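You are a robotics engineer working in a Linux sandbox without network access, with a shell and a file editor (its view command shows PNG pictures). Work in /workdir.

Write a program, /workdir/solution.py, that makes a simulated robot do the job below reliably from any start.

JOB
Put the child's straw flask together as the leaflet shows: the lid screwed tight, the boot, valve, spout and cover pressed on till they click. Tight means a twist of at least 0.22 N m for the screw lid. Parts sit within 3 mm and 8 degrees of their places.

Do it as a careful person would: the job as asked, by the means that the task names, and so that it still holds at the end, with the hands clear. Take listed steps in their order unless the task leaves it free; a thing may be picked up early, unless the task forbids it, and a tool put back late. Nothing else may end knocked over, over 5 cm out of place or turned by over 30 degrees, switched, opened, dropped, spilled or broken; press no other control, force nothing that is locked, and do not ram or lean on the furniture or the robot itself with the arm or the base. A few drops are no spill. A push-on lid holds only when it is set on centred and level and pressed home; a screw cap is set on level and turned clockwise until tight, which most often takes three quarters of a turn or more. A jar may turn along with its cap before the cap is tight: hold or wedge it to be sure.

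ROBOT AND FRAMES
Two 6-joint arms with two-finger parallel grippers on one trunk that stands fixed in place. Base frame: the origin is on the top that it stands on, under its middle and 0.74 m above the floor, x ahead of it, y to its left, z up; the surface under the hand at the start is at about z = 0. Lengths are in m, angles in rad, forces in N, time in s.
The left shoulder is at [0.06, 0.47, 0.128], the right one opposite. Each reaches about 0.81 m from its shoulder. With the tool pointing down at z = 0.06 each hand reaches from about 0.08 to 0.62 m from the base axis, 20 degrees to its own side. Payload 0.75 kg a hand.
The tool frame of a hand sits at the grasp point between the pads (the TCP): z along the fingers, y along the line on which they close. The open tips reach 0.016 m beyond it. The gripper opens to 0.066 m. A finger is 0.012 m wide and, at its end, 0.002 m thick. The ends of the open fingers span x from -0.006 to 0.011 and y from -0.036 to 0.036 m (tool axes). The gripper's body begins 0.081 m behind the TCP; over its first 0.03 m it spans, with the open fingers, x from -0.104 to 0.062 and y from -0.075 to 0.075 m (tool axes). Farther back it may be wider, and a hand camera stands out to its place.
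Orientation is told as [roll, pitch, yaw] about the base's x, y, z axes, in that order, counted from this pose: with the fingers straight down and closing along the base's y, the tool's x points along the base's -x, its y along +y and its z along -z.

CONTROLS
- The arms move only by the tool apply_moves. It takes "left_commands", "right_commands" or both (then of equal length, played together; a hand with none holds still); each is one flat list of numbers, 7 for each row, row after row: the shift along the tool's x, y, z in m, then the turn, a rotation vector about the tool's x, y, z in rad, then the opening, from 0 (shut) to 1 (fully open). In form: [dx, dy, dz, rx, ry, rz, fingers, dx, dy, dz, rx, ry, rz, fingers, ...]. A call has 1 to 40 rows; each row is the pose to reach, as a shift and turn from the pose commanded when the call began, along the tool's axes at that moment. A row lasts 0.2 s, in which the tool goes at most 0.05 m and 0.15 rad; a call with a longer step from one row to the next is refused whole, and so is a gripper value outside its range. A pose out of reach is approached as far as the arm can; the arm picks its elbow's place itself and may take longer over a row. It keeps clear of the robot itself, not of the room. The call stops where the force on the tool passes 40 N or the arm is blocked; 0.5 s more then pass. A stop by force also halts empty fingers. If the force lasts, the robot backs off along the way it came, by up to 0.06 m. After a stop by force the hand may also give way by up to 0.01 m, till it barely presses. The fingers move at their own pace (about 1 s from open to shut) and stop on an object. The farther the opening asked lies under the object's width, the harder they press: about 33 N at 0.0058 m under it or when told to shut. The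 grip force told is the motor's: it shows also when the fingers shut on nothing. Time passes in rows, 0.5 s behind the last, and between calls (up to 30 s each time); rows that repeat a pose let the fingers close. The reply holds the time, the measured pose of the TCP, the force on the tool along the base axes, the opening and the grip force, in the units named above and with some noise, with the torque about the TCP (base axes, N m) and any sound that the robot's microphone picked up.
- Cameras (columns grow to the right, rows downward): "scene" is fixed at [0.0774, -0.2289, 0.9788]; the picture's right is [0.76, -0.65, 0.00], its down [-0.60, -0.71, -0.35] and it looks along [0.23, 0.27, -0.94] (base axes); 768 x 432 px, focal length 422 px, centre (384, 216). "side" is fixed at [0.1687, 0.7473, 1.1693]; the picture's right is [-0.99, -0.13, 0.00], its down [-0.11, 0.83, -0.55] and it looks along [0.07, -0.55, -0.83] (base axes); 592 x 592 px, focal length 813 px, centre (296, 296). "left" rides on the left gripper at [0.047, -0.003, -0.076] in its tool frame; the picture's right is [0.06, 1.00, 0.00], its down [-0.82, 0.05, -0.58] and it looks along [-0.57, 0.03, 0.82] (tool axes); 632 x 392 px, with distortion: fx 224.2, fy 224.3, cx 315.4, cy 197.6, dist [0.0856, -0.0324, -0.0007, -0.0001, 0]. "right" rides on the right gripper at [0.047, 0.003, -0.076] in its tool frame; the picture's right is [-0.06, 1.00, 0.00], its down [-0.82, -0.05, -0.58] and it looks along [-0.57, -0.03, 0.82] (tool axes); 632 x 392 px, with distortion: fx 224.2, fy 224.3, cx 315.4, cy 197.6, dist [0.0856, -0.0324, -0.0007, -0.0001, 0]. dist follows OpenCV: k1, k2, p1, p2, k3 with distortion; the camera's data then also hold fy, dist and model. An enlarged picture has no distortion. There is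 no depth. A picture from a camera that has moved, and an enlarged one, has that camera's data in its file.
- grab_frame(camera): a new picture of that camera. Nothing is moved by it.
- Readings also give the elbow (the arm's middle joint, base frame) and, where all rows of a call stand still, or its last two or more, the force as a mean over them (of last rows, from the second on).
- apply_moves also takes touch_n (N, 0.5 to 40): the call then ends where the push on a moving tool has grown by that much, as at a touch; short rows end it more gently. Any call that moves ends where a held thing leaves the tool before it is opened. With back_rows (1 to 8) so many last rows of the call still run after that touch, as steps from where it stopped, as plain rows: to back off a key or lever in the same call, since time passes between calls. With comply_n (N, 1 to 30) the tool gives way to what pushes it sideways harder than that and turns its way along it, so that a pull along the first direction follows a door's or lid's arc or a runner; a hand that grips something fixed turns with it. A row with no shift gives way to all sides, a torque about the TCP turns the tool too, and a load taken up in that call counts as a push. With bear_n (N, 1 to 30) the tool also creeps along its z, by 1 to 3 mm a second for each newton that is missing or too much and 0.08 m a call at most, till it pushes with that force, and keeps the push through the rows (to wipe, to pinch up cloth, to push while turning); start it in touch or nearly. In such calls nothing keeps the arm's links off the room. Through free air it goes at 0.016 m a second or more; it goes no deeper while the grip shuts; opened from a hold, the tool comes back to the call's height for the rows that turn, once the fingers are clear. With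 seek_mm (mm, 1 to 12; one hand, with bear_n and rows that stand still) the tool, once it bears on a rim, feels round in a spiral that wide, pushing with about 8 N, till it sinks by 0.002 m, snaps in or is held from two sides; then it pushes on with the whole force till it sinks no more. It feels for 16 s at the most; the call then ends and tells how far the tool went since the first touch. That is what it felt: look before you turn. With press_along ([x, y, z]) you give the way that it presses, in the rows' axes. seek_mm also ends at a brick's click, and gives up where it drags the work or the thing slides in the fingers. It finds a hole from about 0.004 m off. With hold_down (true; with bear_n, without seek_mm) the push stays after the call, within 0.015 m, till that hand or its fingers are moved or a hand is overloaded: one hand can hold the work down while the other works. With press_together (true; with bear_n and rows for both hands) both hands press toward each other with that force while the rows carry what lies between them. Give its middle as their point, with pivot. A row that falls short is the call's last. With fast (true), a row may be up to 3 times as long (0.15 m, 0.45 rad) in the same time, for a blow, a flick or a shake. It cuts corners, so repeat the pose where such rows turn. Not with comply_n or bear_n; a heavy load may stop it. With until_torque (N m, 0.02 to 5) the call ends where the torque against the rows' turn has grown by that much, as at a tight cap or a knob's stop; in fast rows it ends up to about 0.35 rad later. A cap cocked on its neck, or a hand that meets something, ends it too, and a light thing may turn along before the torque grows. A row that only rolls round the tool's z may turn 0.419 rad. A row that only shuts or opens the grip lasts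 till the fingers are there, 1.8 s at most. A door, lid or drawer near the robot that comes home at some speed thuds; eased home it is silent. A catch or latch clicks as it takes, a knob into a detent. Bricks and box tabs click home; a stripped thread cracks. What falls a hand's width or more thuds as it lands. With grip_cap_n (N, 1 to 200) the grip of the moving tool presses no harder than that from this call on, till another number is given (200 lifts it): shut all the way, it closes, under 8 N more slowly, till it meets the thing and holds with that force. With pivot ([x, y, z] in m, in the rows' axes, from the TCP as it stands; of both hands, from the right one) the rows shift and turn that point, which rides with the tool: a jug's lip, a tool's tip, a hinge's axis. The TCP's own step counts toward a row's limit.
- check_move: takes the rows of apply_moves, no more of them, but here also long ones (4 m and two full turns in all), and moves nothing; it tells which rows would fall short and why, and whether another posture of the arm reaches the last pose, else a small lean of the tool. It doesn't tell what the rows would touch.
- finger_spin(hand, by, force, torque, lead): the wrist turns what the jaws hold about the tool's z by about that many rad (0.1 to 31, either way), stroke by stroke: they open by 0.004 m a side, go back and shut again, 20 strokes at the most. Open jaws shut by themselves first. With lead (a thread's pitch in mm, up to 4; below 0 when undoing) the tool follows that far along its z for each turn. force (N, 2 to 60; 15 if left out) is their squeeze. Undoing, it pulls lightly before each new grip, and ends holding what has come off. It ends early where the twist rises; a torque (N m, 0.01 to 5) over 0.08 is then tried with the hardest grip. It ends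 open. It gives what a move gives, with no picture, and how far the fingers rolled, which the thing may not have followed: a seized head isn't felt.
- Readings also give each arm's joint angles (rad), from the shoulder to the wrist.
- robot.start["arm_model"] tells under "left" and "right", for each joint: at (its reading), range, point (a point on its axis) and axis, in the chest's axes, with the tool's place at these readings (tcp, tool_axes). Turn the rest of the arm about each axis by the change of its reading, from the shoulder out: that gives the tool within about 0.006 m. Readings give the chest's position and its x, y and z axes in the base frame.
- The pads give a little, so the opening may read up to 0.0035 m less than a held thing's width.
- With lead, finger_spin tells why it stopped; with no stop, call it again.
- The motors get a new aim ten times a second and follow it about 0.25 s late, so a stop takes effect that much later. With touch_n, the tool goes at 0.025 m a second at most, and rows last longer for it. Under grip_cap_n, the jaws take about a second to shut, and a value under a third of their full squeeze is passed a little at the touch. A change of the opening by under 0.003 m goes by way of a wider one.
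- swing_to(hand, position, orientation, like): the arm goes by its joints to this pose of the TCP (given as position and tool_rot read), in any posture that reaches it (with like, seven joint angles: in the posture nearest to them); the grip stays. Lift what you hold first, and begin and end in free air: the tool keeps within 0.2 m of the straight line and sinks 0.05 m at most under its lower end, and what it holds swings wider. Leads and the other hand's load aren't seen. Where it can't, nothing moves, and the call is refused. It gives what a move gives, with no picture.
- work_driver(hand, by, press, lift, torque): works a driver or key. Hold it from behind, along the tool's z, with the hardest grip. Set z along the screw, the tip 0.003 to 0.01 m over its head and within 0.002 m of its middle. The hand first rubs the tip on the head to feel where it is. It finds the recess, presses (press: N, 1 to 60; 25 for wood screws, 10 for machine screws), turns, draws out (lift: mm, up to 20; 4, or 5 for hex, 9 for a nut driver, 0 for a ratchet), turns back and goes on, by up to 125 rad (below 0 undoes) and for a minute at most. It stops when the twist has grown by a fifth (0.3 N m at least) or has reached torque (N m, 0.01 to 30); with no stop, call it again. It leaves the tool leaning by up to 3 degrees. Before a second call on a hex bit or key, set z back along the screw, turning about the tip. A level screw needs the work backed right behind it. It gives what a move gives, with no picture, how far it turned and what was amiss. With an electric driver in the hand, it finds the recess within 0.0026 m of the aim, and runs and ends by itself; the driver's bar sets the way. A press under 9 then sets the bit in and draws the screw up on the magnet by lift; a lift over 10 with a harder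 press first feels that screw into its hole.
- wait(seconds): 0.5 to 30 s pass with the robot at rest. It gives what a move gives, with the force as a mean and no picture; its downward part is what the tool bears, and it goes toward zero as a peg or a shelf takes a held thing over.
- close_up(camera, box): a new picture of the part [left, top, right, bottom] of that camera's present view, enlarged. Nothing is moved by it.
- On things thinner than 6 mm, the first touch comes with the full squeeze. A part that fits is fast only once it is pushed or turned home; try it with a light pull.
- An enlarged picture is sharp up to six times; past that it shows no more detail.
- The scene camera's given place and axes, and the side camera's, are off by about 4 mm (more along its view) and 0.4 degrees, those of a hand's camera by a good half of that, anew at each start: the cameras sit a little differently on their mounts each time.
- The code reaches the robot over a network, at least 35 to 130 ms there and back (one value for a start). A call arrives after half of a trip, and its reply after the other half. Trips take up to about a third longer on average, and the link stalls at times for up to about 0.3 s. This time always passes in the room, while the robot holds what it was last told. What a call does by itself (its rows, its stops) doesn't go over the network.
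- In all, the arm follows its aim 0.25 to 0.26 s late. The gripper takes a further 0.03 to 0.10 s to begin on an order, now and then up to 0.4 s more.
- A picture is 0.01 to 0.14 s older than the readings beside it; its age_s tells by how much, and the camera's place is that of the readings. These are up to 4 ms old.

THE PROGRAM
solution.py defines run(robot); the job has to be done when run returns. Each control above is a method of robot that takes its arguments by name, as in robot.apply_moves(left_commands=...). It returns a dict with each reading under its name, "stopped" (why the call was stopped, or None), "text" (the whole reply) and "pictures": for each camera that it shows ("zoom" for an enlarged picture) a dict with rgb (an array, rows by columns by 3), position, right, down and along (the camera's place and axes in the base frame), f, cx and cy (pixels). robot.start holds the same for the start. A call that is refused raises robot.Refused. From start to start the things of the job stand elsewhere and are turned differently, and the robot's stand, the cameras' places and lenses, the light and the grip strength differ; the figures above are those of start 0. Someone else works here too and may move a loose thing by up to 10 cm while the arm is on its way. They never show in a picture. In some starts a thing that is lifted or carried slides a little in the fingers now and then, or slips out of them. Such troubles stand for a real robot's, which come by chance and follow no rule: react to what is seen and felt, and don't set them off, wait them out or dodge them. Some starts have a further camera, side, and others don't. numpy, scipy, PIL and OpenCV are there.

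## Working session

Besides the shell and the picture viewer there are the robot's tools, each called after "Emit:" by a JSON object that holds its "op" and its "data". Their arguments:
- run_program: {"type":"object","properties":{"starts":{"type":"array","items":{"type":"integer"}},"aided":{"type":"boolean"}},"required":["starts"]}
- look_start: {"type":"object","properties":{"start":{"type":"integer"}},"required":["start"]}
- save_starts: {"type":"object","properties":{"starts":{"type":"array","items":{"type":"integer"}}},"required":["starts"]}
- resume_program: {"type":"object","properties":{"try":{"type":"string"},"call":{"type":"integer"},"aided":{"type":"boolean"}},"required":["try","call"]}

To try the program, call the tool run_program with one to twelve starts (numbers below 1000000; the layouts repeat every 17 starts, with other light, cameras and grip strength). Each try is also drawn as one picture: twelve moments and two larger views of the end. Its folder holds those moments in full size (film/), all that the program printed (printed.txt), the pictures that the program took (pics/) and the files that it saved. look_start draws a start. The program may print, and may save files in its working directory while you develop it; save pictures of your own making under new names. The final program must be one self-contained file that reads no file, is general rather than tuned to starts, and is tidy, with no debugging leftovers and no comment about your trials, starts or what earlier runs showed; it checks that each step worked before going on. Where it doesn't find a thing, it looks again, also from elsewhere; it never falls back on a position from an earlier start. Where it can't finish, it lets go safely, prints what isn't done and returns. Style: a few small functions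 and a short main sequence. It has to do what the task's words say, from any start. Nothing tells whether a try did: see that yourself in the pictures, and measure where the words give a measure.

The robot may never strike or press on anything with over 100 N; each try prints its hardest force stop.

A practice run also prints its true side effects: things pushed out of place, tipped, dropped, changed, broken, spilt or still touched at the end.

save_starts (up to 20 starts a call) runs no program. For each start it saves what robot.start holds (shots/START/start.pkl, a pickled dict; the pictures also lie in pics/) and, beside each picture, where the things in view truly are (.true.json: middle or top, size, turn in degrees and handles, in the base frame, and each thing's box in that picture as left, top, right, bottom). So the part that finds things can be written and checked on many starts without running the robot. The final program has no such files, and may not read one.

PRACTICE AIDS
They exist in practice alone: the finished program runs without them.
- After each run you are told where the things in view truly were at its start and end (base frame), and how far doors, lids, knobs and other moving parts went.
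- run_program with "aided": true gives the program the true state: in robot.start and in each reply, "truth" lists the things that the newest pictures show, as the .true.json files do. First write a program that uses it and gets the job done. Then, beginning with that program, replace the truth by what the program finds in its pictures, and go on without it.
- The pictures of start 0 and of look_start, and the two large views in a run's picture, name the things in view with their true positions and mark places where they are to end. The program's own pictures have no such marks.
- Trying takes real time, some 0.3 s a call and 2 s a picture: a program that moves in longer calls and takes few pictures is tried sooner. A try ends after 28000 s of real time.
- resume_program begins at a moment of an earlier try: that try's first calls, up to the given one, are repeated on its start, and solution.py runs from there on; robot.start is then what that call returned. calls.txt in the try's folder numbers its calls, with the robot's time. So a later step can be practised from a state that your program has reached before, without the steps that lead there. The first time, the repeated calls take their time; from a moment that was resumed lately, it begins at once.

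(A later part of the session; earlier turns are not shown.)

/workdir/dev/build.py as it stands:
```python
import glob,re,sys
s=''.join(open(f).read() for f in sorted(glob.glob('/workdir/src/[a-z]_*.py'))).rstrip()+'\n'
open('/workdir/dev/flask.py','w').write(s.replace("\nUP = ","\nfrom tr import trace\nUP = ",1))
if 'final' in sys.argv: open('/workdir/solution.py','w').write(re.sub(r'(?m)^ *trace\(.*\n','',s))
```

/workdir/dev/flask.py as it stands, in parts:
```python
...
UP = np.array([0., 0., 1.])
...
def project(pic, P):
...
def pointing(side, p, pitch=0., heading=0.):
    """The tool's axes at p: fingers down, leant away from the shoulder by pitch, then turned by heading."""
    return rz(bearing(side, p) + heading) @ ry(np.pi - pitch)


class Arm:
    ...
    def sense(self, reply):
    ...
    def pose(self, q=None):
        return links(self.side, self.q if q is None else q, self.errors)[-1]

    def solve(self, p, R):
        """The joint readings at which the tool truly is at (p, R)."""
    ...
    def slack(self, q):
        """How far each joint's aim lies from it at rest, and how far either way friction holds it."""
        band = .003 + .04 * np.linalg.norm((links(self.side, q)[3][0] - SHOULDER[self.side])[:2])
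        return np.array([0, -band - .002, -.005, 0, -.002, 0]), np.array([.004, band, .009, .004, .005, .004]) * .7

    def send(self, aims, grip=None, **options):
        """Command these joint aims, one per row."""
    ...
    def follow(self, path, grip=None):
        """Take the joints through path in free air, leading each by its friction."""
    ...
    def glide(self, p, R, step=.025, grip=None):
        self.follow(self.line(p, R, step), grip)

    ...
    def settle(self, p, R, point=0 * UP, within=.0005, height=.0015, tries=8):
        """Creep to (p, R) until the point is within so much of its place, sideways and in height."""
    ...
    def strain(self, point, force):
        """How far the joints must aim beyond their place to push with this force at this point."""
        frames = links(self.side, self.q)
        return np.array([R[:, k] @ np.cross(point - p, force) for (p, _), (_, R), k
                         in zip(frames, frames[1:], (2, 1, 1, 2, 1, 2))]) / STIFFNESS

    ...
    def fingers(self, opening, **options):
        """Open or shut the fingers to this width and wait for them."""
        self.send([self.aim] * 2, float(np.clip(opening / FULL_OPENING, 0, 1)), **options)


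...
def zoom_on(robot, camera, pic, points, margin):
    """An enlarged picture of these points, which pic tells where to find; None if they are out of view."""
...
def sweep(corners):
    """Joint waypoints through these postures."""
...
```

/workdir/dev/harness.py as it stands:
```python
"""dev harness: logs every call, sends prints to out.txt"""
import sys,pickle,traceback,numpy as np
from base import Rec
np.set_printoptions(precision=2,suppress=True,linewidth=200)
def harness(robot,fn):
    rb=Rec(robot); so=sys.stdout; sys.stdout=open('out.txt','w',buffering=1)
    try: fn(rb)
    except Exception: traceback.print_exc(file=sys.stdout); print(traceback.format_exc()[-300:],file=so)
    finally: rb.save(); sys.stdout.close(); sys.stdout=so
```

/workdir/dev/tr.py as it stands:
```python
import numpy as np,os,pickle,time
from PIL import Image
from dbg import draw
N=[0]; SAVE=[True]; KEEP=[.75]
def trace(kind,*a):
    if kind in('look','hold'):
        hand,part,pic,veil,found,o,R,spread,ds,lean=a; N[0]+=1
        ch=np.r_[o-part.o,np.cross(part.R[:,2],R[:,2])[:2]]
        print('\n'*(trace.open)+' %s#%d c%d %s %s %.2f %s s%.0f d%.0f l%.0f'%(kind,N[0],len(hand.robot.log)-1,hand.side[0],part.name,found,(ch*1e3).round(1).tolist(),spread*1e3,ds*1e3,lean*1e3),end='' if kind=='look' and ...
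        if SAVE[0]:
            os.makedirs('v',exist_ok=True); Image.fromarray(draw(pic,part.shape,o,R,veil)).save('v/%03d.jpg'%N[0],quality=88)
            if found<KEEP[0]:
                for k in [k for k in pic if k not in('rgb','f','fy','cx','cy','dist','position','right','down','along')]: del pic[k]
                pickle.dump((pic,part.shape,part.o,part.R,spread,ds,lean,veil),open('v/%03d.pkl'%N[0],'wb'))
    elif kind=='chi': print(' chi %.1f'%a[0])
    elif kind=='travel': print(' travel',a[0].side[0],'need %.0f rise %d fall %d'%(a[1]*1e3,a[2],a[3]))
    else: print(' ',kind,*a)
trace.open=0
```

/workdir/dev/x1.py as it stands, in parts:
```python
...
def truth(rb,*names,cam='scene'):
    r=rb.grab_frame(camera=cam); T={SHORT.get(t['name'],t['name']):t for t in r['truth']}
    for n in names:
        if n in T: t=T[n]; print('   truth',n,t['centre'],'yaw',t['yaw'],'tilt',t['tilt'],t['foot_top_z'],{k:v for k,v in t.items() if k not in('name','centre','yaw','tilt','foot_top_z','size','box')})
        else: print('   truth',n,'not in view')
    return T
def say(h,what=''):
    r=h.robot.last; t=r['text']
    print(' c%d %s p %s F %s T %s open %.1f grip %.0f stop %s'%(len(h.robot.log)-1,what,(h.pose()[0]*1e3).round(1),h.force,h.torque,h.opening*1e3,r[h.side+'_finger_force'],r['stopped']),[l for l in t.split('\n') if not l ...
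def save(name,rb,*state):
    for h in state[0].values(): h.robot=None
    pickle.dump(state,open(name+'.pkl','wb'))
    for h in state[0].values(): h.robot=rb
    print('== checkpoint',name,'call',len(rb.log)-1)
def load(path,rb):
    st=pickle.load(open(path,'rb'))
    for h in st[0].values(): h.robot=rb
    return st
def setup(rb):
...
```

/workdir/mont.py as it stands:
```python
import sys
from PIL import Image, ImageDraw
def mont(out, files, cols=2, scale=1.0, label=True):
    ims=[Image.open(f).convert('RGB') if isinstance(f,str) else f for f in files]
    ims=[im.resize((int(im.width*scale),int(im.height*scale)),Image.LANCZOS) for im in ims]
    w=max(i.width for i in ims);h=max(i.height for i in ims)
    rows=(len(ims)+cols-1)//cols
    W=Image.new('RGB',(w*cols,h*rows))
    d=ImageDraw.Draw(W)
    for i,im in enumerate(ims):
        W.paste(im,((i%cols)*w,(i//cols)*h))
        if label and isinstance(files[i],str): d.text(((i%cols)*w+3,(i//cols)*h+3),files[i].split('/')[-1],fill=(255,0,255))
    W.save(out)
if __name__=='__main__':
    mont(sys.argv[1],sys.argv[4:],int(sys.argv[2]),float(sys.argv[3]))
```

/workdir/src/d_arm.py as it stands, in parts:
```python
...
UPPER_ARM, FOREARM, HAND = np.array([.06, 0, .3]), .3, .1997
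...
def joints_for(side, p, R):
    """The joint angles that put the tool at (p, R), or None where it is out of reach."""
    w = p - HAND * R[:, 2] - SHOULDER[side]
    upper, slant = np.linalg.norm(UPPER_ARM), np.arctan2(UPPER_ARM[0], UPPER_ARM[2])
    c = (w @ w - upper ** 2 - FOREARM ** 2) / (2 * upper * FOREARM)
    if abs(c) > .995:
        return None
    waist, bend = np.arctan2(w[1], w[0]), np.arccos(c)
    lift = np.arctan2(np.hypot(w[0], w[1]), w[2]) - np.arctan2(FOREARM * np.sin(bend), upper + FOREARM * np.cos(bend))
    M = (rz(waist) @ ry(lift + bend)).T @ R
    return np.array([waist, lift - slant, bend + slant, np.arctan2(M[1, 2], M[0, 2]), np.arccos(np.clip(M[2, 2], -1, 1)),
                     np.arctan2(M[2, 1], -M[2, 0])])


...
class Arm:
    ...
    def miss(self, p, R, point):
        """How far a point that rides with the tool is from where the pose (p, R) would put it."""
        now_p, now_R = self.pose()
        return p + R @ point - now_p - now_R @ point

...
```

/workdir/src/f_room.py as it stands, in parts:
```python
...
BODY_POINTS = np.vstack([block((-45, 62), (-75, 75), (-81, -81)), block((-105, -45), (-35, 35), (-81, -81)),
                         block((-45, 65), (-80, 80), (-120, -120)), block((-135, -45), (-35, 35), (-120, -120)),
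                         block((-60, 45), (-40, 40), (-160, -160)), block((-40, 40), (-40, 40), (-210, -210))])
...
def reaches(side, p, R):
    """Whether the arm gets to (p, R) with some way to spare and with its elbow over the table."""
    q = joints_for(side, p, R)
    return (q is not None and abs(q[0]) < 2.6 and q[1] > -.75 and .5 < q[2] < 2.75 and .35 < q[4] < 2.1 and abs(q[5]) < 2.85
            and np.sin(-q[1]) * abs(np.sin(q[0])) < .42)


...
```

Emit:
{"op": "resume_program", "data": {"try": "runs/017_start29", "call": 102, "aided": true}}

```text
start 29: the program ran to its end; ended at 208 s after 36 calls; force stops 0; side effects: kid lid is still touched; picture: runs/018_start29/film.png
truly, at the start (base frame, m): rubber flask boot middle [0.277, -0.233, 0.011], turned -127.0 degrees; carrying ring middle [0.331, 0.066, 0.005], turned 70.0 degrees; mouth seal middle [0.228, 0.122, 0.006], turned -119.0 degrees; drinking straw middle [0.391, -0.336, 0.07], turned 86.0 degrees; small steel flask middle [0.363, -0.071, 0.058], turned 117.0 degrees; screw lid middle [0.139, -0.341, 0.019], turned -71.0 degrees; air valve middle [0.293, -0.13, 0.006], turned -54.0 degrees; drinking spout middle [0.111, -0.016, 0.017], turned 60.0 degrees; spout cover middle [0.235, -0.008, 0.023], turned -151.0 degrees; straw holder middle [0.391, -0.336, 0.018], turned -88.0 degrees; straw flask leaflet middle [0.559, -0.018, 0.133], turned -84.0 degrees; round vase middle [0.61, -0.43, 0.095], turned -70.0 degrees
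truly, at the end (base frame, m): rubber flask boot middle [0.274, -0.233, 0.011], turned -134.0 degrees; carrying ring middle [0.287, -0.223, 0.099], turned 42.0 degrees; mouth seal middle [0.274, -0.234, 0.118], turned -154.0 degrees; drinking straw middle [0.391, -0.336, 0.07], turned 86.0 degrees; small steel flask middle [0.274, -0.234, 0.062], turned 104.0 degrees; screw lid middle [0.275, -0.234, 0.128], turned 89.0 degrees; air valve middle [0.293, -0.13, 0.006], turned -54.0 degrees; drinking spout middle [0.111, -0.016, 0.017], turned 60.0 degrees; spout cover middle [0.235, -0.008, 0.023], turned -151.0 degrees; straw holder middle [0.391, -0.336, 0.018], turned -88.0 degrees; straw flask leaflet middle [0.559, -0.018, 0.133], turned -84.0 degrees; photo frame middle [0.633, 0.411, 0.104], turned -78.0 degrees; round vase middle [0.61, -0.43, 0.095], turned -70.0 degrees
```

```bash
cd /workdir; cut -c1-150 $(ls -d runs/018*)/out.txt | grep -v '^  miss' | tail -50
```

```text
 c1 open p [ 273.7 -234.   131.4] F [-1.   1.1  2.7] T [-0.07  0.02  0.03] open 66.0 grip 0 stop None []
   truth flask [0.276, -0.231, 0.062] yaw 112.0 tilt 0 [0.004, 0.12] {}
   truth lid [0.276, -0.231, 0.131] yaw 44.0 tilt 0 [0.112, 0.15] {}
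 c11 shut p [ 274.3 -233.   135.7] F [-1.8 -0.8  1.4] T [-0.13  0.13 -0.02] open 55.0 grip 20 stop None []
   truth flask [0.276, -0.231, 0.062] yaw 112.0 tilt 0 [0.004, 0.12] {}
   truth lid [0.276, -0.231, 0.131] yaw 44.0 tilt 0 [0.112, 0.15] {}
== checkpoint regrip call 12
 c13 press p [ 274.  -233.2  135.3] F [ 2.4  3.3 13.9] T [-0.13  0.   -0.01] open 55.0 grip 20 stop None []
   truth flask [0.276, -0.231, 0.062] yaw 112.0 tilt 0 [0.004, 0.12] {}
   truth lid [0.276, -0.231, 0.131] yaw 44.0 tilt 0 [0.112, 0.15] {}
 c15 turn 0.5 q6 0.488 p [ 273.7 -233.4  134.9] F [ 1.8  2.8 12.4] T [ 0.14 -0.05  0.04] open 55.0 grip 20 stop None []
   truth flask [0.276, -0.231, 0.062] yaw 111.0 tilt 0 [0.004, 0.12] {}
   truth lid [0.276, -0.231, 0.13] yaw 16.0 tilt 0 [0.112, 0.149] {}
 c17 turn 1.0 q6 0.989 p [ 273.5 -233.6  134.7] F [1.7 3.3 8.1] T [ 0.28 -0.18  0.04] open 55.0 grip 19 stop None []
   truth flask [0.276, -0.232, 0.062] yaw 111.0 tilt 0 [0.004, 0.12] {}
   truth lid [0.276, -0.232, 0.13] yaw -13.0 tilt 0 [0.111, 0.149] {}
 c19 turn 1.5 q6 1.500 p [ 273.7 -233.9  134.5] F [2.3 2.3 9.3] T [ 0.22 -0.23  0.05] open 55.0 grip 20 stop None []
   truth flask [0.276, -0.232, 0.062] yaw 110.0 tilt 0 [0.004, 0.12] {}
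   truth lid [0.276, -0.232, 0.13] yaw -42.0 tilt 0 [0.111, 0.149] {}
 c21 turn 2.0 q6 1.997 p [ 273.4 -234.7  134.3] F [0.7 0.3 3.9] T [ 0.18 -0.38  0.05] open 55.0 grip 20 stop None []
   truth flask [0.276, -0.233, 0.062] yaw 110.0 tilt 0 [0.004, 0.12] {}
   truth lid [0.276, -0.233, 0.13] yaw -71.0 tilt 0 [0.111, 0.149] {}
 c23 turn 2.5 q6 2.497 p [ 273.3 -234.7  134.1] F [0.2 1.7 4.5] T [-0.01 -0.1   0.04] open 55.0 grip 20 stop None []
   truth flask [0.275, -0.233, 0.062] yaw 110.0 tilt 0 [0.004, 0.12] {}
   truth lid [0.276, -0.233, 0.13] yaw -100.0 tilt 0 [0.111, 0.149] {}
 c25 turn 3.0 q6 3.001 p [ 272.7 -234.8  133.8] F [0.3 0.7 5.2] T [ 0.07 -0.07  0.01] open 55.0 grip 20 stop None []
   truth flask [0.275, -0.233, 0.062] yaw 109.0 tilt 0 [0.004, 0.12] {}
   truth lid [0.275, -0.233, 0.129] yaw -128.0 tilt 0 [0.11, 0.148] {}
 c27 turn 3.5 q6 3.491 p [ 272.4 -234.9  133.5] F [0.7 1.6 4.9] T [ 0.15 -0.09  0.04] open 55.0 grip 20 stop None []
   truth flask [0.275, -0.233, 0.062] yaw 108.0 tilt 0 [0.004, 0.12] {}
   truth lid [0.275, -0.233, 0.129] yaw -157.0 tilt 0 [0.11, 0.148] {}
 c29 turn 4.0 q6 3.997 p [ 272.5 -234.6  133.2] F [1.6 1.2 7.5] T [ 0.19 -0.01  0.08] open 55.0 grip 20 stop None []
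   truth flask [0.275, -0.233, 0.062] yaw 107.0 tilt 0 [0.004, 0.12] {}
   truth lid [0.275, -0.233, 0.129] yaw 174.0 tilt 0 [0.11, 0.148] {}
 c31 turn 4.5 q6 4.494 p [ 272.8 -234.7  133.2] F [0.5 0.8 4.1] T [ 0.23 -0.16 -0.01] open 55.0 grip 20 stop None []
   truth flask [0.274, -0.234, 0.062] yaw 106.0 tilt 1 [0.004, 0.121] {}
   truth lid [0.275, -0.233, 0.129] yaw 146.0 tilt 1 [0.11, 0.148] {}
 c33 turn 5.0 q6 4.996 p [ 273.  -235.2  133.1] F [-0.3  1.5  4.4] T [ 0.16 -0.17  0.  ] open 55.0 grip 20 stop None []
   truth flask [0.275, -0.234, 0.062] yaw 105.0 tilt 1 [0.004, 0.121] {}
   truth lid [0.275, -0.234, 0.129] yaw 117.0 tilt 1 [0.109, 0.148] {}
 c35 turn 5.5 q6 5.495 p [ 272.5 -235.4  132.4] F [-2.3 -0.9  2.3] T [ 0.14 -0.22  0.06] open 55.0 grip 19 stop None []
   truth flask [0.274, -0.234, 0.062] yaw 104.0 tilt 0 [0.004, 0.121] {}
   truth lid [0.275, -0.234, 0.128] yaw 89.0 tilt 1 [0.109, 0.147] {}
```

```bash
cd /workdir && cat > solution.py <<'E'
import sys,os; sys.path.insert(0,'/workdir/dev')
from harness import *
from x1 import *
def run(robot): harness(robot,main)
def main(rb):
    hands,room=load('/workdir/runs/018_start29/regrip.pkl',rb); P=room.parts; h=hands['right']; S=P['boot']
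    h.sense(rb.start); h.aim=h.q+h.slack(h.q)[0]
    h.fingers(.066); p,R=h.pose(); R=pointing('right',p,0,2.7); q=h.solve(p,R)
    h.follow(sweep([h.q,q])); h.settle(p,R); h.fingers(0); say(h,'shut'); truth(rb,'flask','lid')
    save('regrip',rb,hands,room)
    h.aim=h.q+h.slack(h.q)[0]
    for k in range(11):
        rest=h.q+h.slack(h.q)[0]; strain=h.strain(h.pose()[0],-UP*20)
        h.send([rest+strain*s for s in (.5,.9,1)][k>0:]+[rest+strain+np.r_[0,0,0,0,0,.1*i] for i in (1,2,3,4,5,5)],until_torque=.35); say(h,'turn q6 %.3f lag %.3f'%(h.q[5],h.aim[5]-h.q[5])); truth(rb,'flask','lid')
        if h.stopped: print(rb.last['text']); break
E
```

```text
(no output)
```

Emit:
{"op": "resume_program", "data": {"try": "runs/018_start29", "call": 138, "aided": true}}

```text
start 29: the program ran to its end; ended at 253 s after 35 calls; force stops 0; side effects: kid lid is still touched; picture: runs/019_start29/film.png
truly, at the start (base frame, m): rubber flask boot middle [0.277, -0.233, 0.011], turned -127.0 degrees; carrying ring middle [0.331, 0.066, 0.005], turned 70.0 degrees; mouth seal middle [0.228, 0.122, 0.006], turned -119.0 degrees; drinking straw middle [0.391, -0.336, 0.07], turned 86.0 degrees; small steel flask middle [0.363, -0.071, 0.058], turned 117.0 degrees; screw lid middle [0.139, -0.341, 0.019], turned -71.0 degrees; air valve middle [0.293, -0.13, 0.006], turned -54.0 degrees; drinking spout middle [0.111, -0.016, 0.017], turned 60.0 degrees; spout cover middle [0.235, -0.008, 0.023], turned -151.0 degrees; straw holder middle [0.391, -0.336, 0.018], turned -88.0 degrees; straw flask leaflet middle [0.559, -0.018, 0.133], turned -84.0 degrees; round vase middle [0.61, -0.43, 0.095], turned -70.0 degrees
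truly, at the end (base frame, m): rubber flask boot middle [0.272, -0.237, 0.011], turned -140.0 degrees; carrying ring middle [0.284, -0.228, 0.099], turned 36.0 degrees; drinking straw middle [0.391, -0.336, 0.07], turned 86.0 degrees; small steel flask middle [0.272, -0.238, 0.062], turned 98.0 degrees; screw lid middle [0.271, -0.238, 0.126], turned 138.0 degrees; air valve middle [0.293, -0.13, 0.006], turned -54.0 degrees; drinking spout middle [0.111, -0.016, 0.017], turned 60.0 degrees; spout cover middle [0.235, -0.008, 0.023], turned -151.0 degrees; straw holder middle [0.391, -0.336, 0.018], turned -88.0 degrees; straw flask leaflet middle [0.559, -0.018, 0.133], turned -84.0 degrees; photo frame middle [0.633, 0.411, 0.104], turned -78.0 degrees; round vase middle [0.61, -0.43, 0.095], turned -70.0 degrees
```

```bash
cd /workdir; tail -3 runs/018_start29/calls.txt; cut -c1-190 $(ls -d runs/019*)/out.txt | grep -v '^  miss' | grep -v '^left\|^chest'| tail -50
```

```text
136 205.8 s grab_frame
137 207.6 s apply_moves
138 207.8 s grab_frame
 c12 shut p [ 273.2 -234.3  129.9] F [-0.4  0.2  0.3] T [-0.1   0.05  0.01] open 54.8 grip 20 stop None []
   truth flask [0.274, -0.233, 0.062] yaw 104.0 tilt 0 [0.004, 0.12] {}
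   truth lid [0.274, -0.233, 0.128] yaw 88.0 tilt 0 [0.11, 0.147] {}
== checkpoint regrip call 13
 c14 turn q6 -2.201 lag 0.009 p [ 272.9 -234.9  129. ] F [ 1.1  2.7 11.2] T [ 0.22 -0.13  0.06] open 54.8 grip 20 stop None []
   truth flask [0.274, -0.233, 0.062] yaw 103.0 tilt 0 [0.004, 0.12] {}
   truth lid [0.274, -0.233, 0.128] yaw 60.0 tilt 0 [0.109, 0.147] {}
 c16 turn q6 -1.709 lag 0.008 p [ 272.6 -235.7  128.9] F [ 2.6  2.6 14.5] T [0.02 0.   0.07] open 54.8 grip 21 stop None []
   truth flask [0.274, -0.233, 0.062] yaw 103.0 tilt 0 [0.004, 0.12] {}
   truth lid [0.274, -0.233, 0.128] yaw 32.0 tilt 0 [0.109, 0.146] {}
 c18 turn q6 -1.214 lag 0.005 p [ 272.1 -236.2  128.5] F [ 3.3  3.1 16.4] T [-0.06  0.13  0.03] open 54.8 grip 20 stop None []
   truth flask [0.274, -0.233, 0.062] yaw 102.0 tilt 0 [0.004, 0.12] {}
   truth lid [0.274, -0.233, 0.127] yaw 4.0 tilt 0 [0.109, 0.146] {}
 c20 turn q6 -0.723 lag 0.009 p [ 271.5 -236.3  128.2] F [ 2.5  3.3 17.2] T [-0.04  0.06  0.1 ] open 54.8 grip 20 stop None []
   truth flask [0.274, -0.233, 0.062] yaw 102.0 tilt 0 [0.004, 0.12] {}
   truth lid [0.274, -0.233, 0.127] yaw -24.0 tilt 0 [0.108, 0.146] {}
 c22 turn q6 -0.227 lag 0.005 p [ 271.1 -236.5  128. ] F [ 2.   3.  17.1] T [-0.02 -0.07  0.02] open 54.8 grip 20 stop None []
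   truth flask [0.274, -0.234, 0.062] yaw 101.0 tilt 0 [0.004, 0.12] {}
   truth lid [0.274, -0.234, 0.127] yaw -53.0 tilt 0 [0.108, 0.146] {}
 c24 turn q6 0.263 lag 0.010 p [ 270.6 -236.7  127.9] F [ 3.6  3.9 16.8] T [-0.16  0.04  0.05] open 54.8 grip 20 stop None []
   truth flask [0.274, -0.234, 0.062] yaw 101.0 tilt 0 [0.004, 0.12] {}
   truth lid [0.274, -0.234, 0.127] yaw -81.0 tilt 0 [0.108, 0.146] {}
 c26 turn q6 0.754 lag 0.009 p [ 269.7 -236.5  127.5] F [ 1.7  1.  12.1] T [ 0.1  -0.11  0.05] open 54.8 grip 20 stop None []
   truth flask [0.274, -0.235, 0.062] yaw 100.0 tilt 0 [0.004, 0.12] {}
   truth lid [0.274, -0.235, 0.126] yaw -109.0 tilt 0 [0.108, 0.145] {}
 c28 turn q6 1.251 lag 0.004 p [ 269.3 -236.6  127.4] F [ 3.2  3.4 16. ] T [-0.11  0.09  0.08] open 54.8 grip 20 stop None []
   truth flask [0.273, -0.235, 0.062] yaw 100.0 tilt 0 [0.004, 0.12] {}
   truth lid [0.273, -0.236, 0.126] yaw -137.0 tilt 0 [0.107, 0.145] {}
 c30 turn q6 1.742 lag 0.009 p [ 269.4 -236.7  127.1] F [ 3.3  3.4 16.7] T [-0.15  0.09  0.07] open 54.8 grip 20 stop None []
   truth flask [0.273, -0.236, 0.062] yaw 99.0 tilt 0 [0.004, 0.12] {}
   truth lid [0.273, -0.236, 0.126] yaw -165.0 tilt 0 [0.107, 0.145] {}
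 c32 turn q6 2.232 lag 0.010 p [ 269.4 -237.   126.9] F [ 2.5  4.3 14.7] T [ 0.05 -0.07  0.06] open 54.8 grip 21 stop None []
   truth flask [0.272, -0.237, 0.062] yaw 99.0 tilt 0 [0.004, 0.12] {}
   truth lid [0.272, -0.237, 0.126] yaw 166.0 tilt 0 [0.107, 0.145] {}
 c34 turn q6 2.728 lag 0.005 p [ 269.2 -238.   126.5] F [ 2.9  3.4 14.2] T [0.02 0.01 0.04] open 54.8 grip 20 stop None []
   truth flask [0.272, -0.238, 0.062] yaw 98.0 tilt 0 [0.004, 0.12] {}
   truth lid [0.271, -0.238, 0.126] yaw 138.0 tilt 0 [0.107, 0.145] {}
```

```bash
cd /workdir && sed -i "s#runs/018_start29/regrip#runs/019_start29/regrip#; s#print(rb.last\['text'\]); break#print(rb.last['text']); break#" solution.py && tail -2 runs/019_start29/calls.txt
```

```text
172 253.2 s apply_moves
173 253.3 s grab_frame
```

Emit:
{"op": "resume_program", "data": {"try": "runs/019_start29", "call": 173, "aided": true}}

```text
start 29: the program ran to its end; ended at 269 s after 7 calls; force stops 1, the hardest at 40 N; side effects: kid ring is still touched; kid lid does not stay where it was left; picture: runs/020_start29/film.png
truly, at the start (base frame, m): rubber flask boot middle [0.277, -0.233, 0.011], turned -127.0 degrees; carrying ring middle [0.331, 0.066, 0.005], turned 70.0 degrees; mouth seal middle [0.228, 0.122, 0.006], turned -119.0 degrees; drinking straw middle [0.391, -0.336, 0.07], turned 86.0 degrees; small steel flask middle [0.363, -0.071, 0.058], turned 117.0 degrees; screw lid middle [0.139, -0.341, 0.019], turned -71.0 degrees; air valve middle [0.293, -0.13, 0.006], turned -54.0 degrees; drinking spout middle [0.111, -0.016, 0.017], turned 60.0 degrees; spout cover middle [0.235, -0.008, 0.023], turned -151.0 degrees; straw holder middle [0.391, -0.336, 0.018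], turned -88.0 degrees; straw flask leaflet middle [0.559, -0.018, 0.133], turned -84.0 degrees; round vase middle [0.61, -0.43, 0.095], turned -70.0 degrees
truly, at the end (base frame, m): rubber flask boot middle [0.244, -0.274, 0.027], turned 68.0 degrees; carrying ring middle [0.283, -0.257, 0.106], turned -101.0 degrees; drinking straw middle [0.391, -0.336, 0.07], turned 86.0 degrees; small steel flask middle [0.268, -0.256, 0.068], turned -51.0 degrees; screw lid middle [0.298, -0.233, 0.119], turned -17.0 degrees; air valve middle [0.293, -0.13, 0.006], turned -54.0 degrees; drinking spout middle [0.111, -0.016, 0.017], turned 60.0 degrees; spout cover middle [0.235, -0.008, 0.023], turned -151.0 degrees; straw holder middle [0.391, -0.336, 0.018], turned -88.0 degrees; straw flask leaflet middle [0.559, -0.018, 0.133], turned -84.0 degrees; round vase middle [0.61, -0.43, 0.095], turned -70.0 degrees; photo frame middle [0.633, 0.411, 0.104], turned -78.0 degrees
k.py", line 468, in follow
    raise Trouble(f'the {self.side} arm was stopped: {self.stopped}')
flask.Trouble: the right arm was stopped: stopped in row 1 (right hand): the force on the tool passed its limit at 40 N (the readings are from after the stop); the commanded pose is now the measured one
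```

```bash
cd /workdir; cut -c1-230 $(ls -d runs/020*)/out.txt | grep -v '^  miss' | grep -v '^left\|^chest'| tail -50
```

```text
Traceback (most recent call last):
  File "/workdir/dev/harness.py", line 7, in harness
    try: fn(rb)
         ~~^^^^
  File "solution.py", line 9, in main
    h.follow(sweep([h.q,q])); h.settle(p,R); h.fingers(0); say(h,'shut'); truth(rb,'flask','lid')
                              ~~~~~~~~^^^^^
  File "/workdir/dev/flask.py", line 492, in settle
    self.glide(p, R, .01)
    ~~~~~~~~~~^^^^^^^^^^^
  File "/workdir/dev/flask.py", line 478, in glide
    self.follow(self.line(p, R, step), grip)
    ~~~~~~~~~~~^^^^^^^^^^^^^^^^^^^^^^^^^^^^^
  File "/workdir/dev/flask.py", line 468, in follow
    raise Trouble(f'the {self.side} arm was stopped: {self.stopped}')
flask.Trouble: the right arm was stopped: stopped in row 1 (right hand): the force on the tool passed its limit at 40 N (the readings are from after the stop); the commanded pose is now the measured one
```

```bash
cd /workdir && python3 - <<'E'
import pickle,numpy as np,sys
sys.path.insert(0,'dev')
np.set_printoptions(precision=3,suppress=True,linewidth=200)
L=pickle.load(open('runs/020_start29/log.pkl','rb'))
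for n,k,r in L:
    rows=np.array(k.get('right_commands',[0]*7)).reshape(-1,7)
    print(n,len(rows),rows[0][:6],rows[-1][:6],r.get('right_position'),r.get('right_tool_rot'),r.get('right_force'),r.get('right_opening'))
E
cat runs/020_start29/out.txt | head -8
```

```text
start 1 [0 0 0 0 0 0] [0 0 0 0 0 0] [0.2667, -0.228, 0.1271] [-0.017, 0.056, -1.903] [3.4, 4.3, 14.4] 0.0548
apply_moves 2 [0. 0. 0. 0. 0. 0.] [0. 0. 0. 0. 0. 0.] [0.2647, -0.2304, 0.1227] [-0.023, 0.042, -1.904] [-0.6, 1.6, 2.0] 0.066
apply_moves 40 [ 0.     0.    -0.    -0.     0.002 -0.12 ] [-0.004 -0.001  0.002  0.011  0.007  1.575] [0.2634, -0.2347, 0.1315] [-0.068, -0.01, 2.794] [-0.8, -3.2, 25.2] 0.066
apply_moves 6 [ 0.    -0.    -0.     0.     0.    -0.118] [ 0.    -0.    -0.     0.002  0.001 -0.707] [0.2662, -0.234, 0.1288] [-0.059, 0.044, -2.78] [2.2, -2.0, 16.0] 0.066
apply_moves 1 [ 0.002 -0.005  0.004  0.005 -0.013 -0.01 ] [ 0.002 -0.005  0.004  0.005 -0.013 -0.01 ] [0.2675, -0.2328, 0.1281] [-0.061, 0.049, -2.761] [2.4, -5.1, 20.7] 0.066
apply_moves 1 [-0.002 -0.003  0.005 -0.002 -0.026  0.011] [-0.002 -0.003  0.005 -0.002 -0.026  0.011] [0.2687, -0.2311, 0.127] [-0.06, 0.045, -2.76] [3.9, -5.7, 25.0] 0.066
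apply_moves 1 [-0.007  0.     0.007 -0.006 -0.031  0.012] [-0.007  0.     0.007 -0.006 -0.031  0.012] [0.2678, -0.2306, 0.1266] [-0.059, 0.042, -2.764] [7.6, -3.9, 33.6] 0.066
apply_moves 1 [-0.003 -0.001  0.004  0.001 -0.017  0.007] [-0.003 -0.001  0.004  0.001 -0.017  0.007] [0.2675, -0.2313, 0.1268] [-0.054, 0.04, -2.77] [1.0, 0.6, 4.8] 0.066
  miss [-1.3  3.5 -5.8] [ 5. 24. -5. 11. -1. -9.] [  2.  13.   1.  14.  -5. -12.]
  miss [-2.6  2.3 -5. ] [ 6. 20. -4. 10.  6. 12.] [  9.  32. -10.  17.   1.   5.]
  miss [-3.8  0.6 -3.9] [ 5. 10.  4.  9.  5. 13.] [12. 36. -7. 16.  8. 18.]
  miss [-3.   0.1 -3.6] [2. 8. 4. 9. 3. 6.] [ 9. 34. 10. 16. 11. 13.]
Traceback (most recent call last):
  File "/workdir/dev/harness.py", line 7, in harness
    try: fn(rb)
         ~~^^^^
```

```bash
cd /workdir
python3 - <<'E'
s=open('/workdir/solution.py').read()
s=s.replace("h.aim=h.q+h.slack(h.q)[0]\n    h.fingers(.066); p,R=h.pose(); R=pointing('right',p,0,2.7); q=h.solve(p,R)\n    h.follow(sweep([h.q,q])); h.settle(p,R);",
"h.aim=h.q+h.slack(h.q)[0]+h.strain(h.pose()[0],-UP*17); h.send([h.q+h.slack(h.q)[0]]*2); say(h,'relax')\n    h.fingers(.066); p,R=h.pose(); p=p+UP*.003; h.glide(p+UP*.015,R); R=pointing('right',p,0,2.7); q=h.solve(p+UP*.015,R)\n    h.follow(sweep([h.q,q])); h.settle(p+UP*.01,R); h.settle(p,R);")
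open('/workdir/solution.py','w').write(s)
E
```

```text
(no output)
```

Emit:
{"op": "resume_program", "data": {"try": "runs/019_start29", "call": 173, "aided": true}}

```text
start 29: the program ran to its end; ended at 291 s after 26 calls; force stops 1, the hardest at 40 N; side effects: kid ring is still touched; kid lid is still touched; picture: runs/021_start29/film.png
truly, at the start (base frame, m): rubber flask boot middle [0.277, -0.233, 0.011], turned -127.0 degrees; carrying ring middle [0.331, 0.066, 0.005], turned 70.0 degrees; mouth seal middle [0.228, 0.122, 0.006], turned -119.0 degrees; drinking straw middle [0.391, -0.336, 0.07], turned 86.0 degrees; small steel flask middle [0.363, -0.071, 0.058], turned 117.0 degrees; screw lid middle [0.139, -0.341, 0.019], turned -71.0 degrees; air valve middle [0.293, -0.13, 0.006], turned -54.0 degrees; drinking spout middle [0.111, -0.016, 0.017], turned 60.0 degrees; spout cover middle [0.235, -0.008, 0.023], turned -151.0 degrees; straw holder middle [0.391, -0.336, 0.018], turned -88.0 degrees; straw flask leaflet middle [0.559, -0.018, 0.133], turned -84.0 degrees; round vase middle [0.61, -0.43, 0.095], turned -70.0 degrees
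truly, at the end (base frame, m): rubber flask boot middle [0.284, -0.253, 0.012], turned 149.0 degrees; carrying ring middle [0.275, -0.269, 0.099], turned -120.0 degrees; drinking straw middle [0.391, -0.336, 0.07], turned 86.0 degrees; small steel flask middle [0.283, -0.254, 0.063], turned -1.0 degrees; screw lid middle [0.282, -0.255, 0.125], turned -71.0 degrees; air valve middle [0.293, -0.13, 0.006], turned -54.0 degrees; drinking spout middle [0.111, -0.016, 0.017], turned 60.0 degrees; spout cover middle [0.235, -0.008, 0.023], turned -151.0 degrees; straw holder middle [0.391, -0.336, 0.018], turned -88.0 degrees; straw flask leaflet middle [0.559, -0.018, 0.133], turned -84.0 degrees; round vase middle [0.61, -0.43, 0.095], turned -70.0 degrees; photo frame middle [0.633, 0.411, 0.104], turned -78.0 degrees
```

```bash
cd /workdir; cut -c1-230 $(ls -d runs/021*)/out.txt | grep -v '^  miss' | grep -v '^left\|^chest'| tail -50
```

```text
 c1 relax p [ 269.4 -237.9  126.7] F [-0.6  0.7  2.9] T [-0.01  0.2  -0.03] open 54.8 grip 19 stop None []
 c9 shut p [ 270.4 -237.8  129.8] F [ 0.6 -0.3  8.5] T [0.   0.17 0.02] open 55.2 grip 20 stop None []
   truth flask [0.272, -0.237, 0.062] yaw 98.0 tilt 0 [0.004, 0.12] {}
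   truth lid [0.272, -0.237, 0.126] yaw 138.0 tilt 0 [0.107, 0.145] {}
== checkpoint regrip call 10
 c11 turn q6 -2.201 lag 0.007 p [ 268.3 -240.   125.2] F [ 2.8  1.8 17.5] T [0.1  0.11 0.07] open 55.0 grip 20 stop None []
   truth flask [0.271, -0.238, 0.062] yaw 97.0 tilt 1 [0.004, 0.12] {}
   truth lid [0.27, -0.239, 0.125] yaw 110.0 tilt 1 [0.106, 0.145] {}
 c13 turn q6 -1.704 lag 0.003 p [ 266.5 -241.4  120.2] F [ 2.9  4.7 16.8] T [-0.04  0.02  0.07] open 55.0 grip 20 stop None []
   truth flask [0.27, -0.24, 0.062] yaw 96.0 tilt 1 [0.003, 0.121] {}
   truth lid [0.269, -0.24, 0.125] yaw 82.0 tilt 1 [0.106, 0.145] {}
 c15 turn q6 -1.223 lag 0.019 p [ 266.6 -242.5  118.1] F [ 3.1  2.3 25.2] T [ 0.25 -0.31  0.22] open 55.0 grip 20 stop None []
   truth flask [0.269, -0.242, 0.062] yaw 84.0 tilt 0 [0.004, 0.12] {}
   truth lid [0.269, -0.242, 0.125] yaw 55.0 tilt 0 [0.106, 0.144] {}
 c17 turn q6 -0.747 lag 0.024 p [ 267.2 -242.2  117.7] F [ 4.9  6.9 27.7] T [-0.06 -0.67  0.21] open 54.8 grip 19 stop None []
   truth flask [0.269, -0.242, 0.062] yaw 74.0 tilt 1 [0.004, 0.12] {}
   truth lid [0.27, -0.242, 0.125] yaw 30.0 tilt 1 [0.106, 0.144] {}
 c19 turn q6 -0.266 lag 0.019 p [ 268.2 -242.4  117.3] F [ 4.6  5.4 31.9] T [-0.37 -0.57  0.2 ] open 54.8 grip 20 stop None []
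   truth flask [0.27, -0.242, 0.062] yaw 64.0 tilt 1 [0.003, 0.12] {}
   truth lid [0.27, -0.243, 0.125] yaw 3.0 tilt 1 [0.106, 0.144] {}
 c21 turn q6 0.212 lag 0.022 p [ 272.6 -244.9  117.3] F [ 9.5  4.7 35.8] T [-0.6  -0.45  0.2 ] open 54.8 grip 19 stop None []
   truth flask [0.273, -0.244, 0.062] yaw 44.0 tilt 1 [0.003, 0.121] {}
   truth lid [0.273, -0.245, 0.125] yaw -22.0 tilt 1 [0.106, 0.144] {}
 c23 turn q6 0.689 lag 0.024 p [ 277.6 -250.   117.2] F [ 8.8  1.3 34.8] T [-0.95 -0.11  0.31] open 54.6 grip 19 stop None []
   truth flask [0.278, -0.248, 0.062] yaw 21.0 tilt 1 [0.003, 0.121] {}
   truth lid [0.278, -0.249, 0.125] yaw -49.0 tilt 1 [0.105, 0.144] {}
 c25 turn q6 1.080 lag 0.000 p [ 281.9 -257.1  118.3] F [1.4 0.5 7.3] T [-0.32  0.22  0.  ] open 54.6 grip 19 stop stopped in row 8 (right hand): the force on the tool passed its limit at 40 N (the readings are from after the stop
   truth flask [0.283, -0.254, 0.063] yaw -1.0 tilt 1 [0.004, 0.122] {}
   truth lid [0.282, -0.255, 0.125] yaw -72.0 tilt 1 [0.106, 0.145] {}
clock: 290.2
right_position: [0.2797, -0.2476, 0.1188]
right_tool_rot: [0.054, -0.046, -0.274]
right_force: [1.4, 0.5, 7.3]
right_wrist_torque: [-0.32, 0.22, 0.0]
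right_opening: 0.0546
right_finger_force: 19.0
right_joint angles: [0.799, -0.124, 0.0, 2.089, -0.014, 1.108, 1.077]
right_elbow: [0.0749, -0.4538, 0.4329]
right joints allow a turn about the tool's z of: [1.92, -4.014]
stops so far: 1, the hardest at 40 N
stopped in row 8 (right hand): the force on the tool passed its limit at 40 N (the readings are from after the stop); the commanded pose is now the measured one
```

```bash
cd /workdir
python3 - <<'E'
s=open('/workdir/src/d_arm.py').read()
s=s.replace("""    return np.array([waist, lift - slant, bend + slant, np.arctan2(M[1, 2], M[0, 2]), np.arccos(np.clip(M[2, 2], -1, 1)),
                     np.arctan2(M[2, 1], -M[2, 0])])
""","""    way = np.copysign(1, M[0, 2])
    return np.array([waist, lift - slant, bend + slant, np.arctan2(way * M[1, 2], way * M[0, 2]),
                     way * np.arccos(np.clip(M[2, 2], -1, 1)), np.arctan2(way * M[2, 1], -way * M[2, 0])])
""")
open('/workdir/src/d_arm.py','w').write(s)
s=open('/workdir/src/f_room.py').read()
s=s.replace(".35 < q[4] < 2.1 and","-1.5 < q[4] < 2.1 and abs(q[4]) > .25\n            and abs(q[3]) < 1.2 and").replace(" < 2.85\n            and np.sin"," < 2.85 and np.sin")
open('/workdir/src/f_room.py','w').write(s)
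E
python3 dev/build.py; cat > solution.py <<'E'
import sys,os; sys.path.insert(0,'/workdir/dev')
from harness import *
from x1 import *
def run(robot): harness(robot,main)
def main(rb):
    hands,room=setup(rb); h=hands['left']; out=[]
    p=np.array([.25,-.05,.42]); R=pointing('left',p,1.5); q=h.solve(p,R); print(q)
    h.follow(sweep([h.q,h.solve(np.array([.3,.3,.35]),pointing('left',[.3,.3],.6)),q])); print(h.q,rb.last['left_joint angles'])
    for spin,op in((0,.055),(1.57,.055),(-1.57,.055),(2.8,.066)):
        q2=q+np.r_[0,0,0,0,0,spin]; h.follow(sweep([h.q,q2]),op/.066); h.send([h.aim]*3)
        P=BODY_POINTS@h.read[1].T+h.read[0]; P=np.vstack([P,h.read[0]+h.read[1][:,2]*.02])
        out.append((h.read,op,zoom_on(rb,'scene',rb.start['pictures']['scene'],P,10))); print(rb.last['left_joint angles'])
    p=np.array([.22,-.05,.15]); R=pointing('left',p,1.35); q=h.solve(p,R); print(q); h.follow(sweep([h.q,q])); print(h.q,rb.last['left_joint angles'],h.miss(p,R,0*UP)); h.settle(p,R)
    pickle.dump(out,open('hand.pkl','wb'))
E
```

```text
(no output)
```

Emit:
{"op": "run_program", "data": {"starts": [10], "aided": true}}

```text
start 10: the program ran to its end; ended at 51 s after 25 calls; force stops 0; side effects: none; picture: runs/022_start10/film.png
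truly, at the start (base frame, m): rubber flask boot middle [0.326, -0.131, 0.011], turned -61.0 degrees; carrying ring middle [0.197, 0.241, 0.005], turned 84.0 degrees; mouth seal middle [0.417, 0.24, 0.006], turned -151.0 degrees; drinking straw middle [0.284, -0.339, 0.07], turned 121.0 degrees; small steel flask middle [0.371, 0.098, 0.058], turned -110.0 degrees; screw lid middle [0.273, 0.141, 0.019], turned 109.0 degrees; air valve middle [0.356, -0.018, 0.006], turned -136.0 degrees; drinking spout middle [0.204, 0.109, 0.017], turned -144.0 degrees; spout cover middle [0.144, -0.085, 0.023], turned -160.0 degrees; straw holder middle [0.284, -0.339, 0.018], turned -53.0 degrees; straw flask leaflet middle [0.592, 0.1, 0.133], turned -85.0 degrees; round vase middle [0.61, -0.38, 0.095], turned -70.0 degrees
truly, at the end (base frame, m): rubber flask boot middle [0.326, -0.131, 0.011], turned -61.0 degrees; carrying ring middle [0.197, 0.241, 0.005], turned 84.0 degrees; mouth seal middle [0.417, 0.24, 0.006], turned -151.0 degrees; drinking straw middle [0.284, -0.339, 0.07], turned 121.0 degrees; small steel flask middle [0.371, 0.098, 0.058], turned -110.0 degrees; screw lid middle [0.273, 0.141, 0.019], turned 109.0 degrees; air valve middle [0.356, -0.018, 0.006], turned -136.0 degrees; drinking spout middle [0.204, 0.109, 0.017], turned -144.0 degrees; spout cover middle [0.144, -0.085, 0.023], turned -160.0 degrees; straw holder middle [0.284, -0.339, 0.018], turned -53.0 degrees; round vase middle [0.61, -0.38, 0.095], turned -70.0 degrees; straw flask leaflet middle [0.592, 0.1, 0.133], turned -85.0 degrees
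```

```bash
cd /workdir && cat runs/022_start10/out.txt; cat > tmp/t8.py <<'E'
import sys,pickle; sys.path.insert(0,'/workdir/dev'); sys.path.insert(0,'/workdir')
from flask import *
from mont import mont
from PIL import Image
ims=[]
for (p,R),op,pic in pickle.load(open('/workdir/runs/022_start10/hand.pkl','rb')):
    im=np.clip((pic['rgb']/255.)**.55*255,0,255).astype(np.uint8).copy()
    k=np.argmin(abs(R[:,:2].T@pic['along']))
    for z in np.arange(.02,-.23,-.02):
        for x in np.arange(-.14,.141,.02):
            v=np.zeros(3); v[2]=z; v[k]=x; u=project(pic,p+R@v)
            cv2.circle(im,tuple(u.astype(int)),2 if abs(x)<1e-6 or abs(z)<1e-6 else 1,(255,0,0) if x>1e-6 else (0,0,255),-1)
    ims.append(Image.fromarray(im)); print(k)
mont('/workdir/tmp/a.png',ims,2,1)
E
rm -f tmp/a.png; python3 tmp/t8.py
```

```text
seat True [-0.28 -1.53  2.76]
seat True [ 0.66  0.3  -1.01]
[-1.22 -0.02  1.57 -0.    0.09  0.  ]
[-1.22 -0.02  1.57  0.02  0.1  -0.02] [1.216, -0.017, 0.0, 1.574, -0.026, 0.101, 0.026]
[1.218, -0.016, 0.0, 1.571, 0.037, 0.079, -0.038]
[1.222, -0.016, 0.0, 1.567, -0.01, 0.086, -1.571]
[1.215, -0.016, 0.0, 1.576, 0.007, 0.089, 1.567]
[1.218, -0.017, 0.0, 1.571, 0.038, 0.08, -2.838]
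[-1.27  0.26  2.09  0.   -0.55 -0.  ]
[-1.27  0.26  2.08  0.   -0.55  0.01] [1.272, 0.262, 0.0, 2.077, 0.002, -0.545, -0.009] [-0.  0.  0.]
  miss [-0.6  1.4  0.1] [-0. -4.  6. -1. -4. -7.] [ -5.   9.  13.   6.  -7. -14.]
  miss [ 0.3 -0.1  2.3] [ 0. -4. -1. -0.  1.  9.] [-5. -9. 11.  3. -6.  2.]
  miss [ 0.3 -0.3  2. ] [-0. -4. -3. -2.  5.  5.] [ -3. -15.   4.  -1.   4.   8.]
  miss [ 0.3 -0.5  2.3] [-1. -3. -3. -4.  1.  4.] [ -4. -18.  -9.  -7.   5.  11.]
  miss [-0.   1.   0.4] [-1. -2.  5. -6. -5.  4.] [ -5. -20.  -4. -13.  -0.  11.]
  miss [-1.4  0.1  0.4] [-0. -3.  1. 10.  2. -5.] [ -5. -23.   8.   3.  -1.   2.]
  miss [0.8 0.5 0.6] [ -0.  -2.   1. -10.  -0.  10.] [ -5. -25.   9.  -6.   3.   7.]
  miss [-0.2 -0.1  0.4] [-1.  0.  1. -5. -4.  7.] [ -7. -24.   9. -11.  -1.  14.]
1
0
0
1
```

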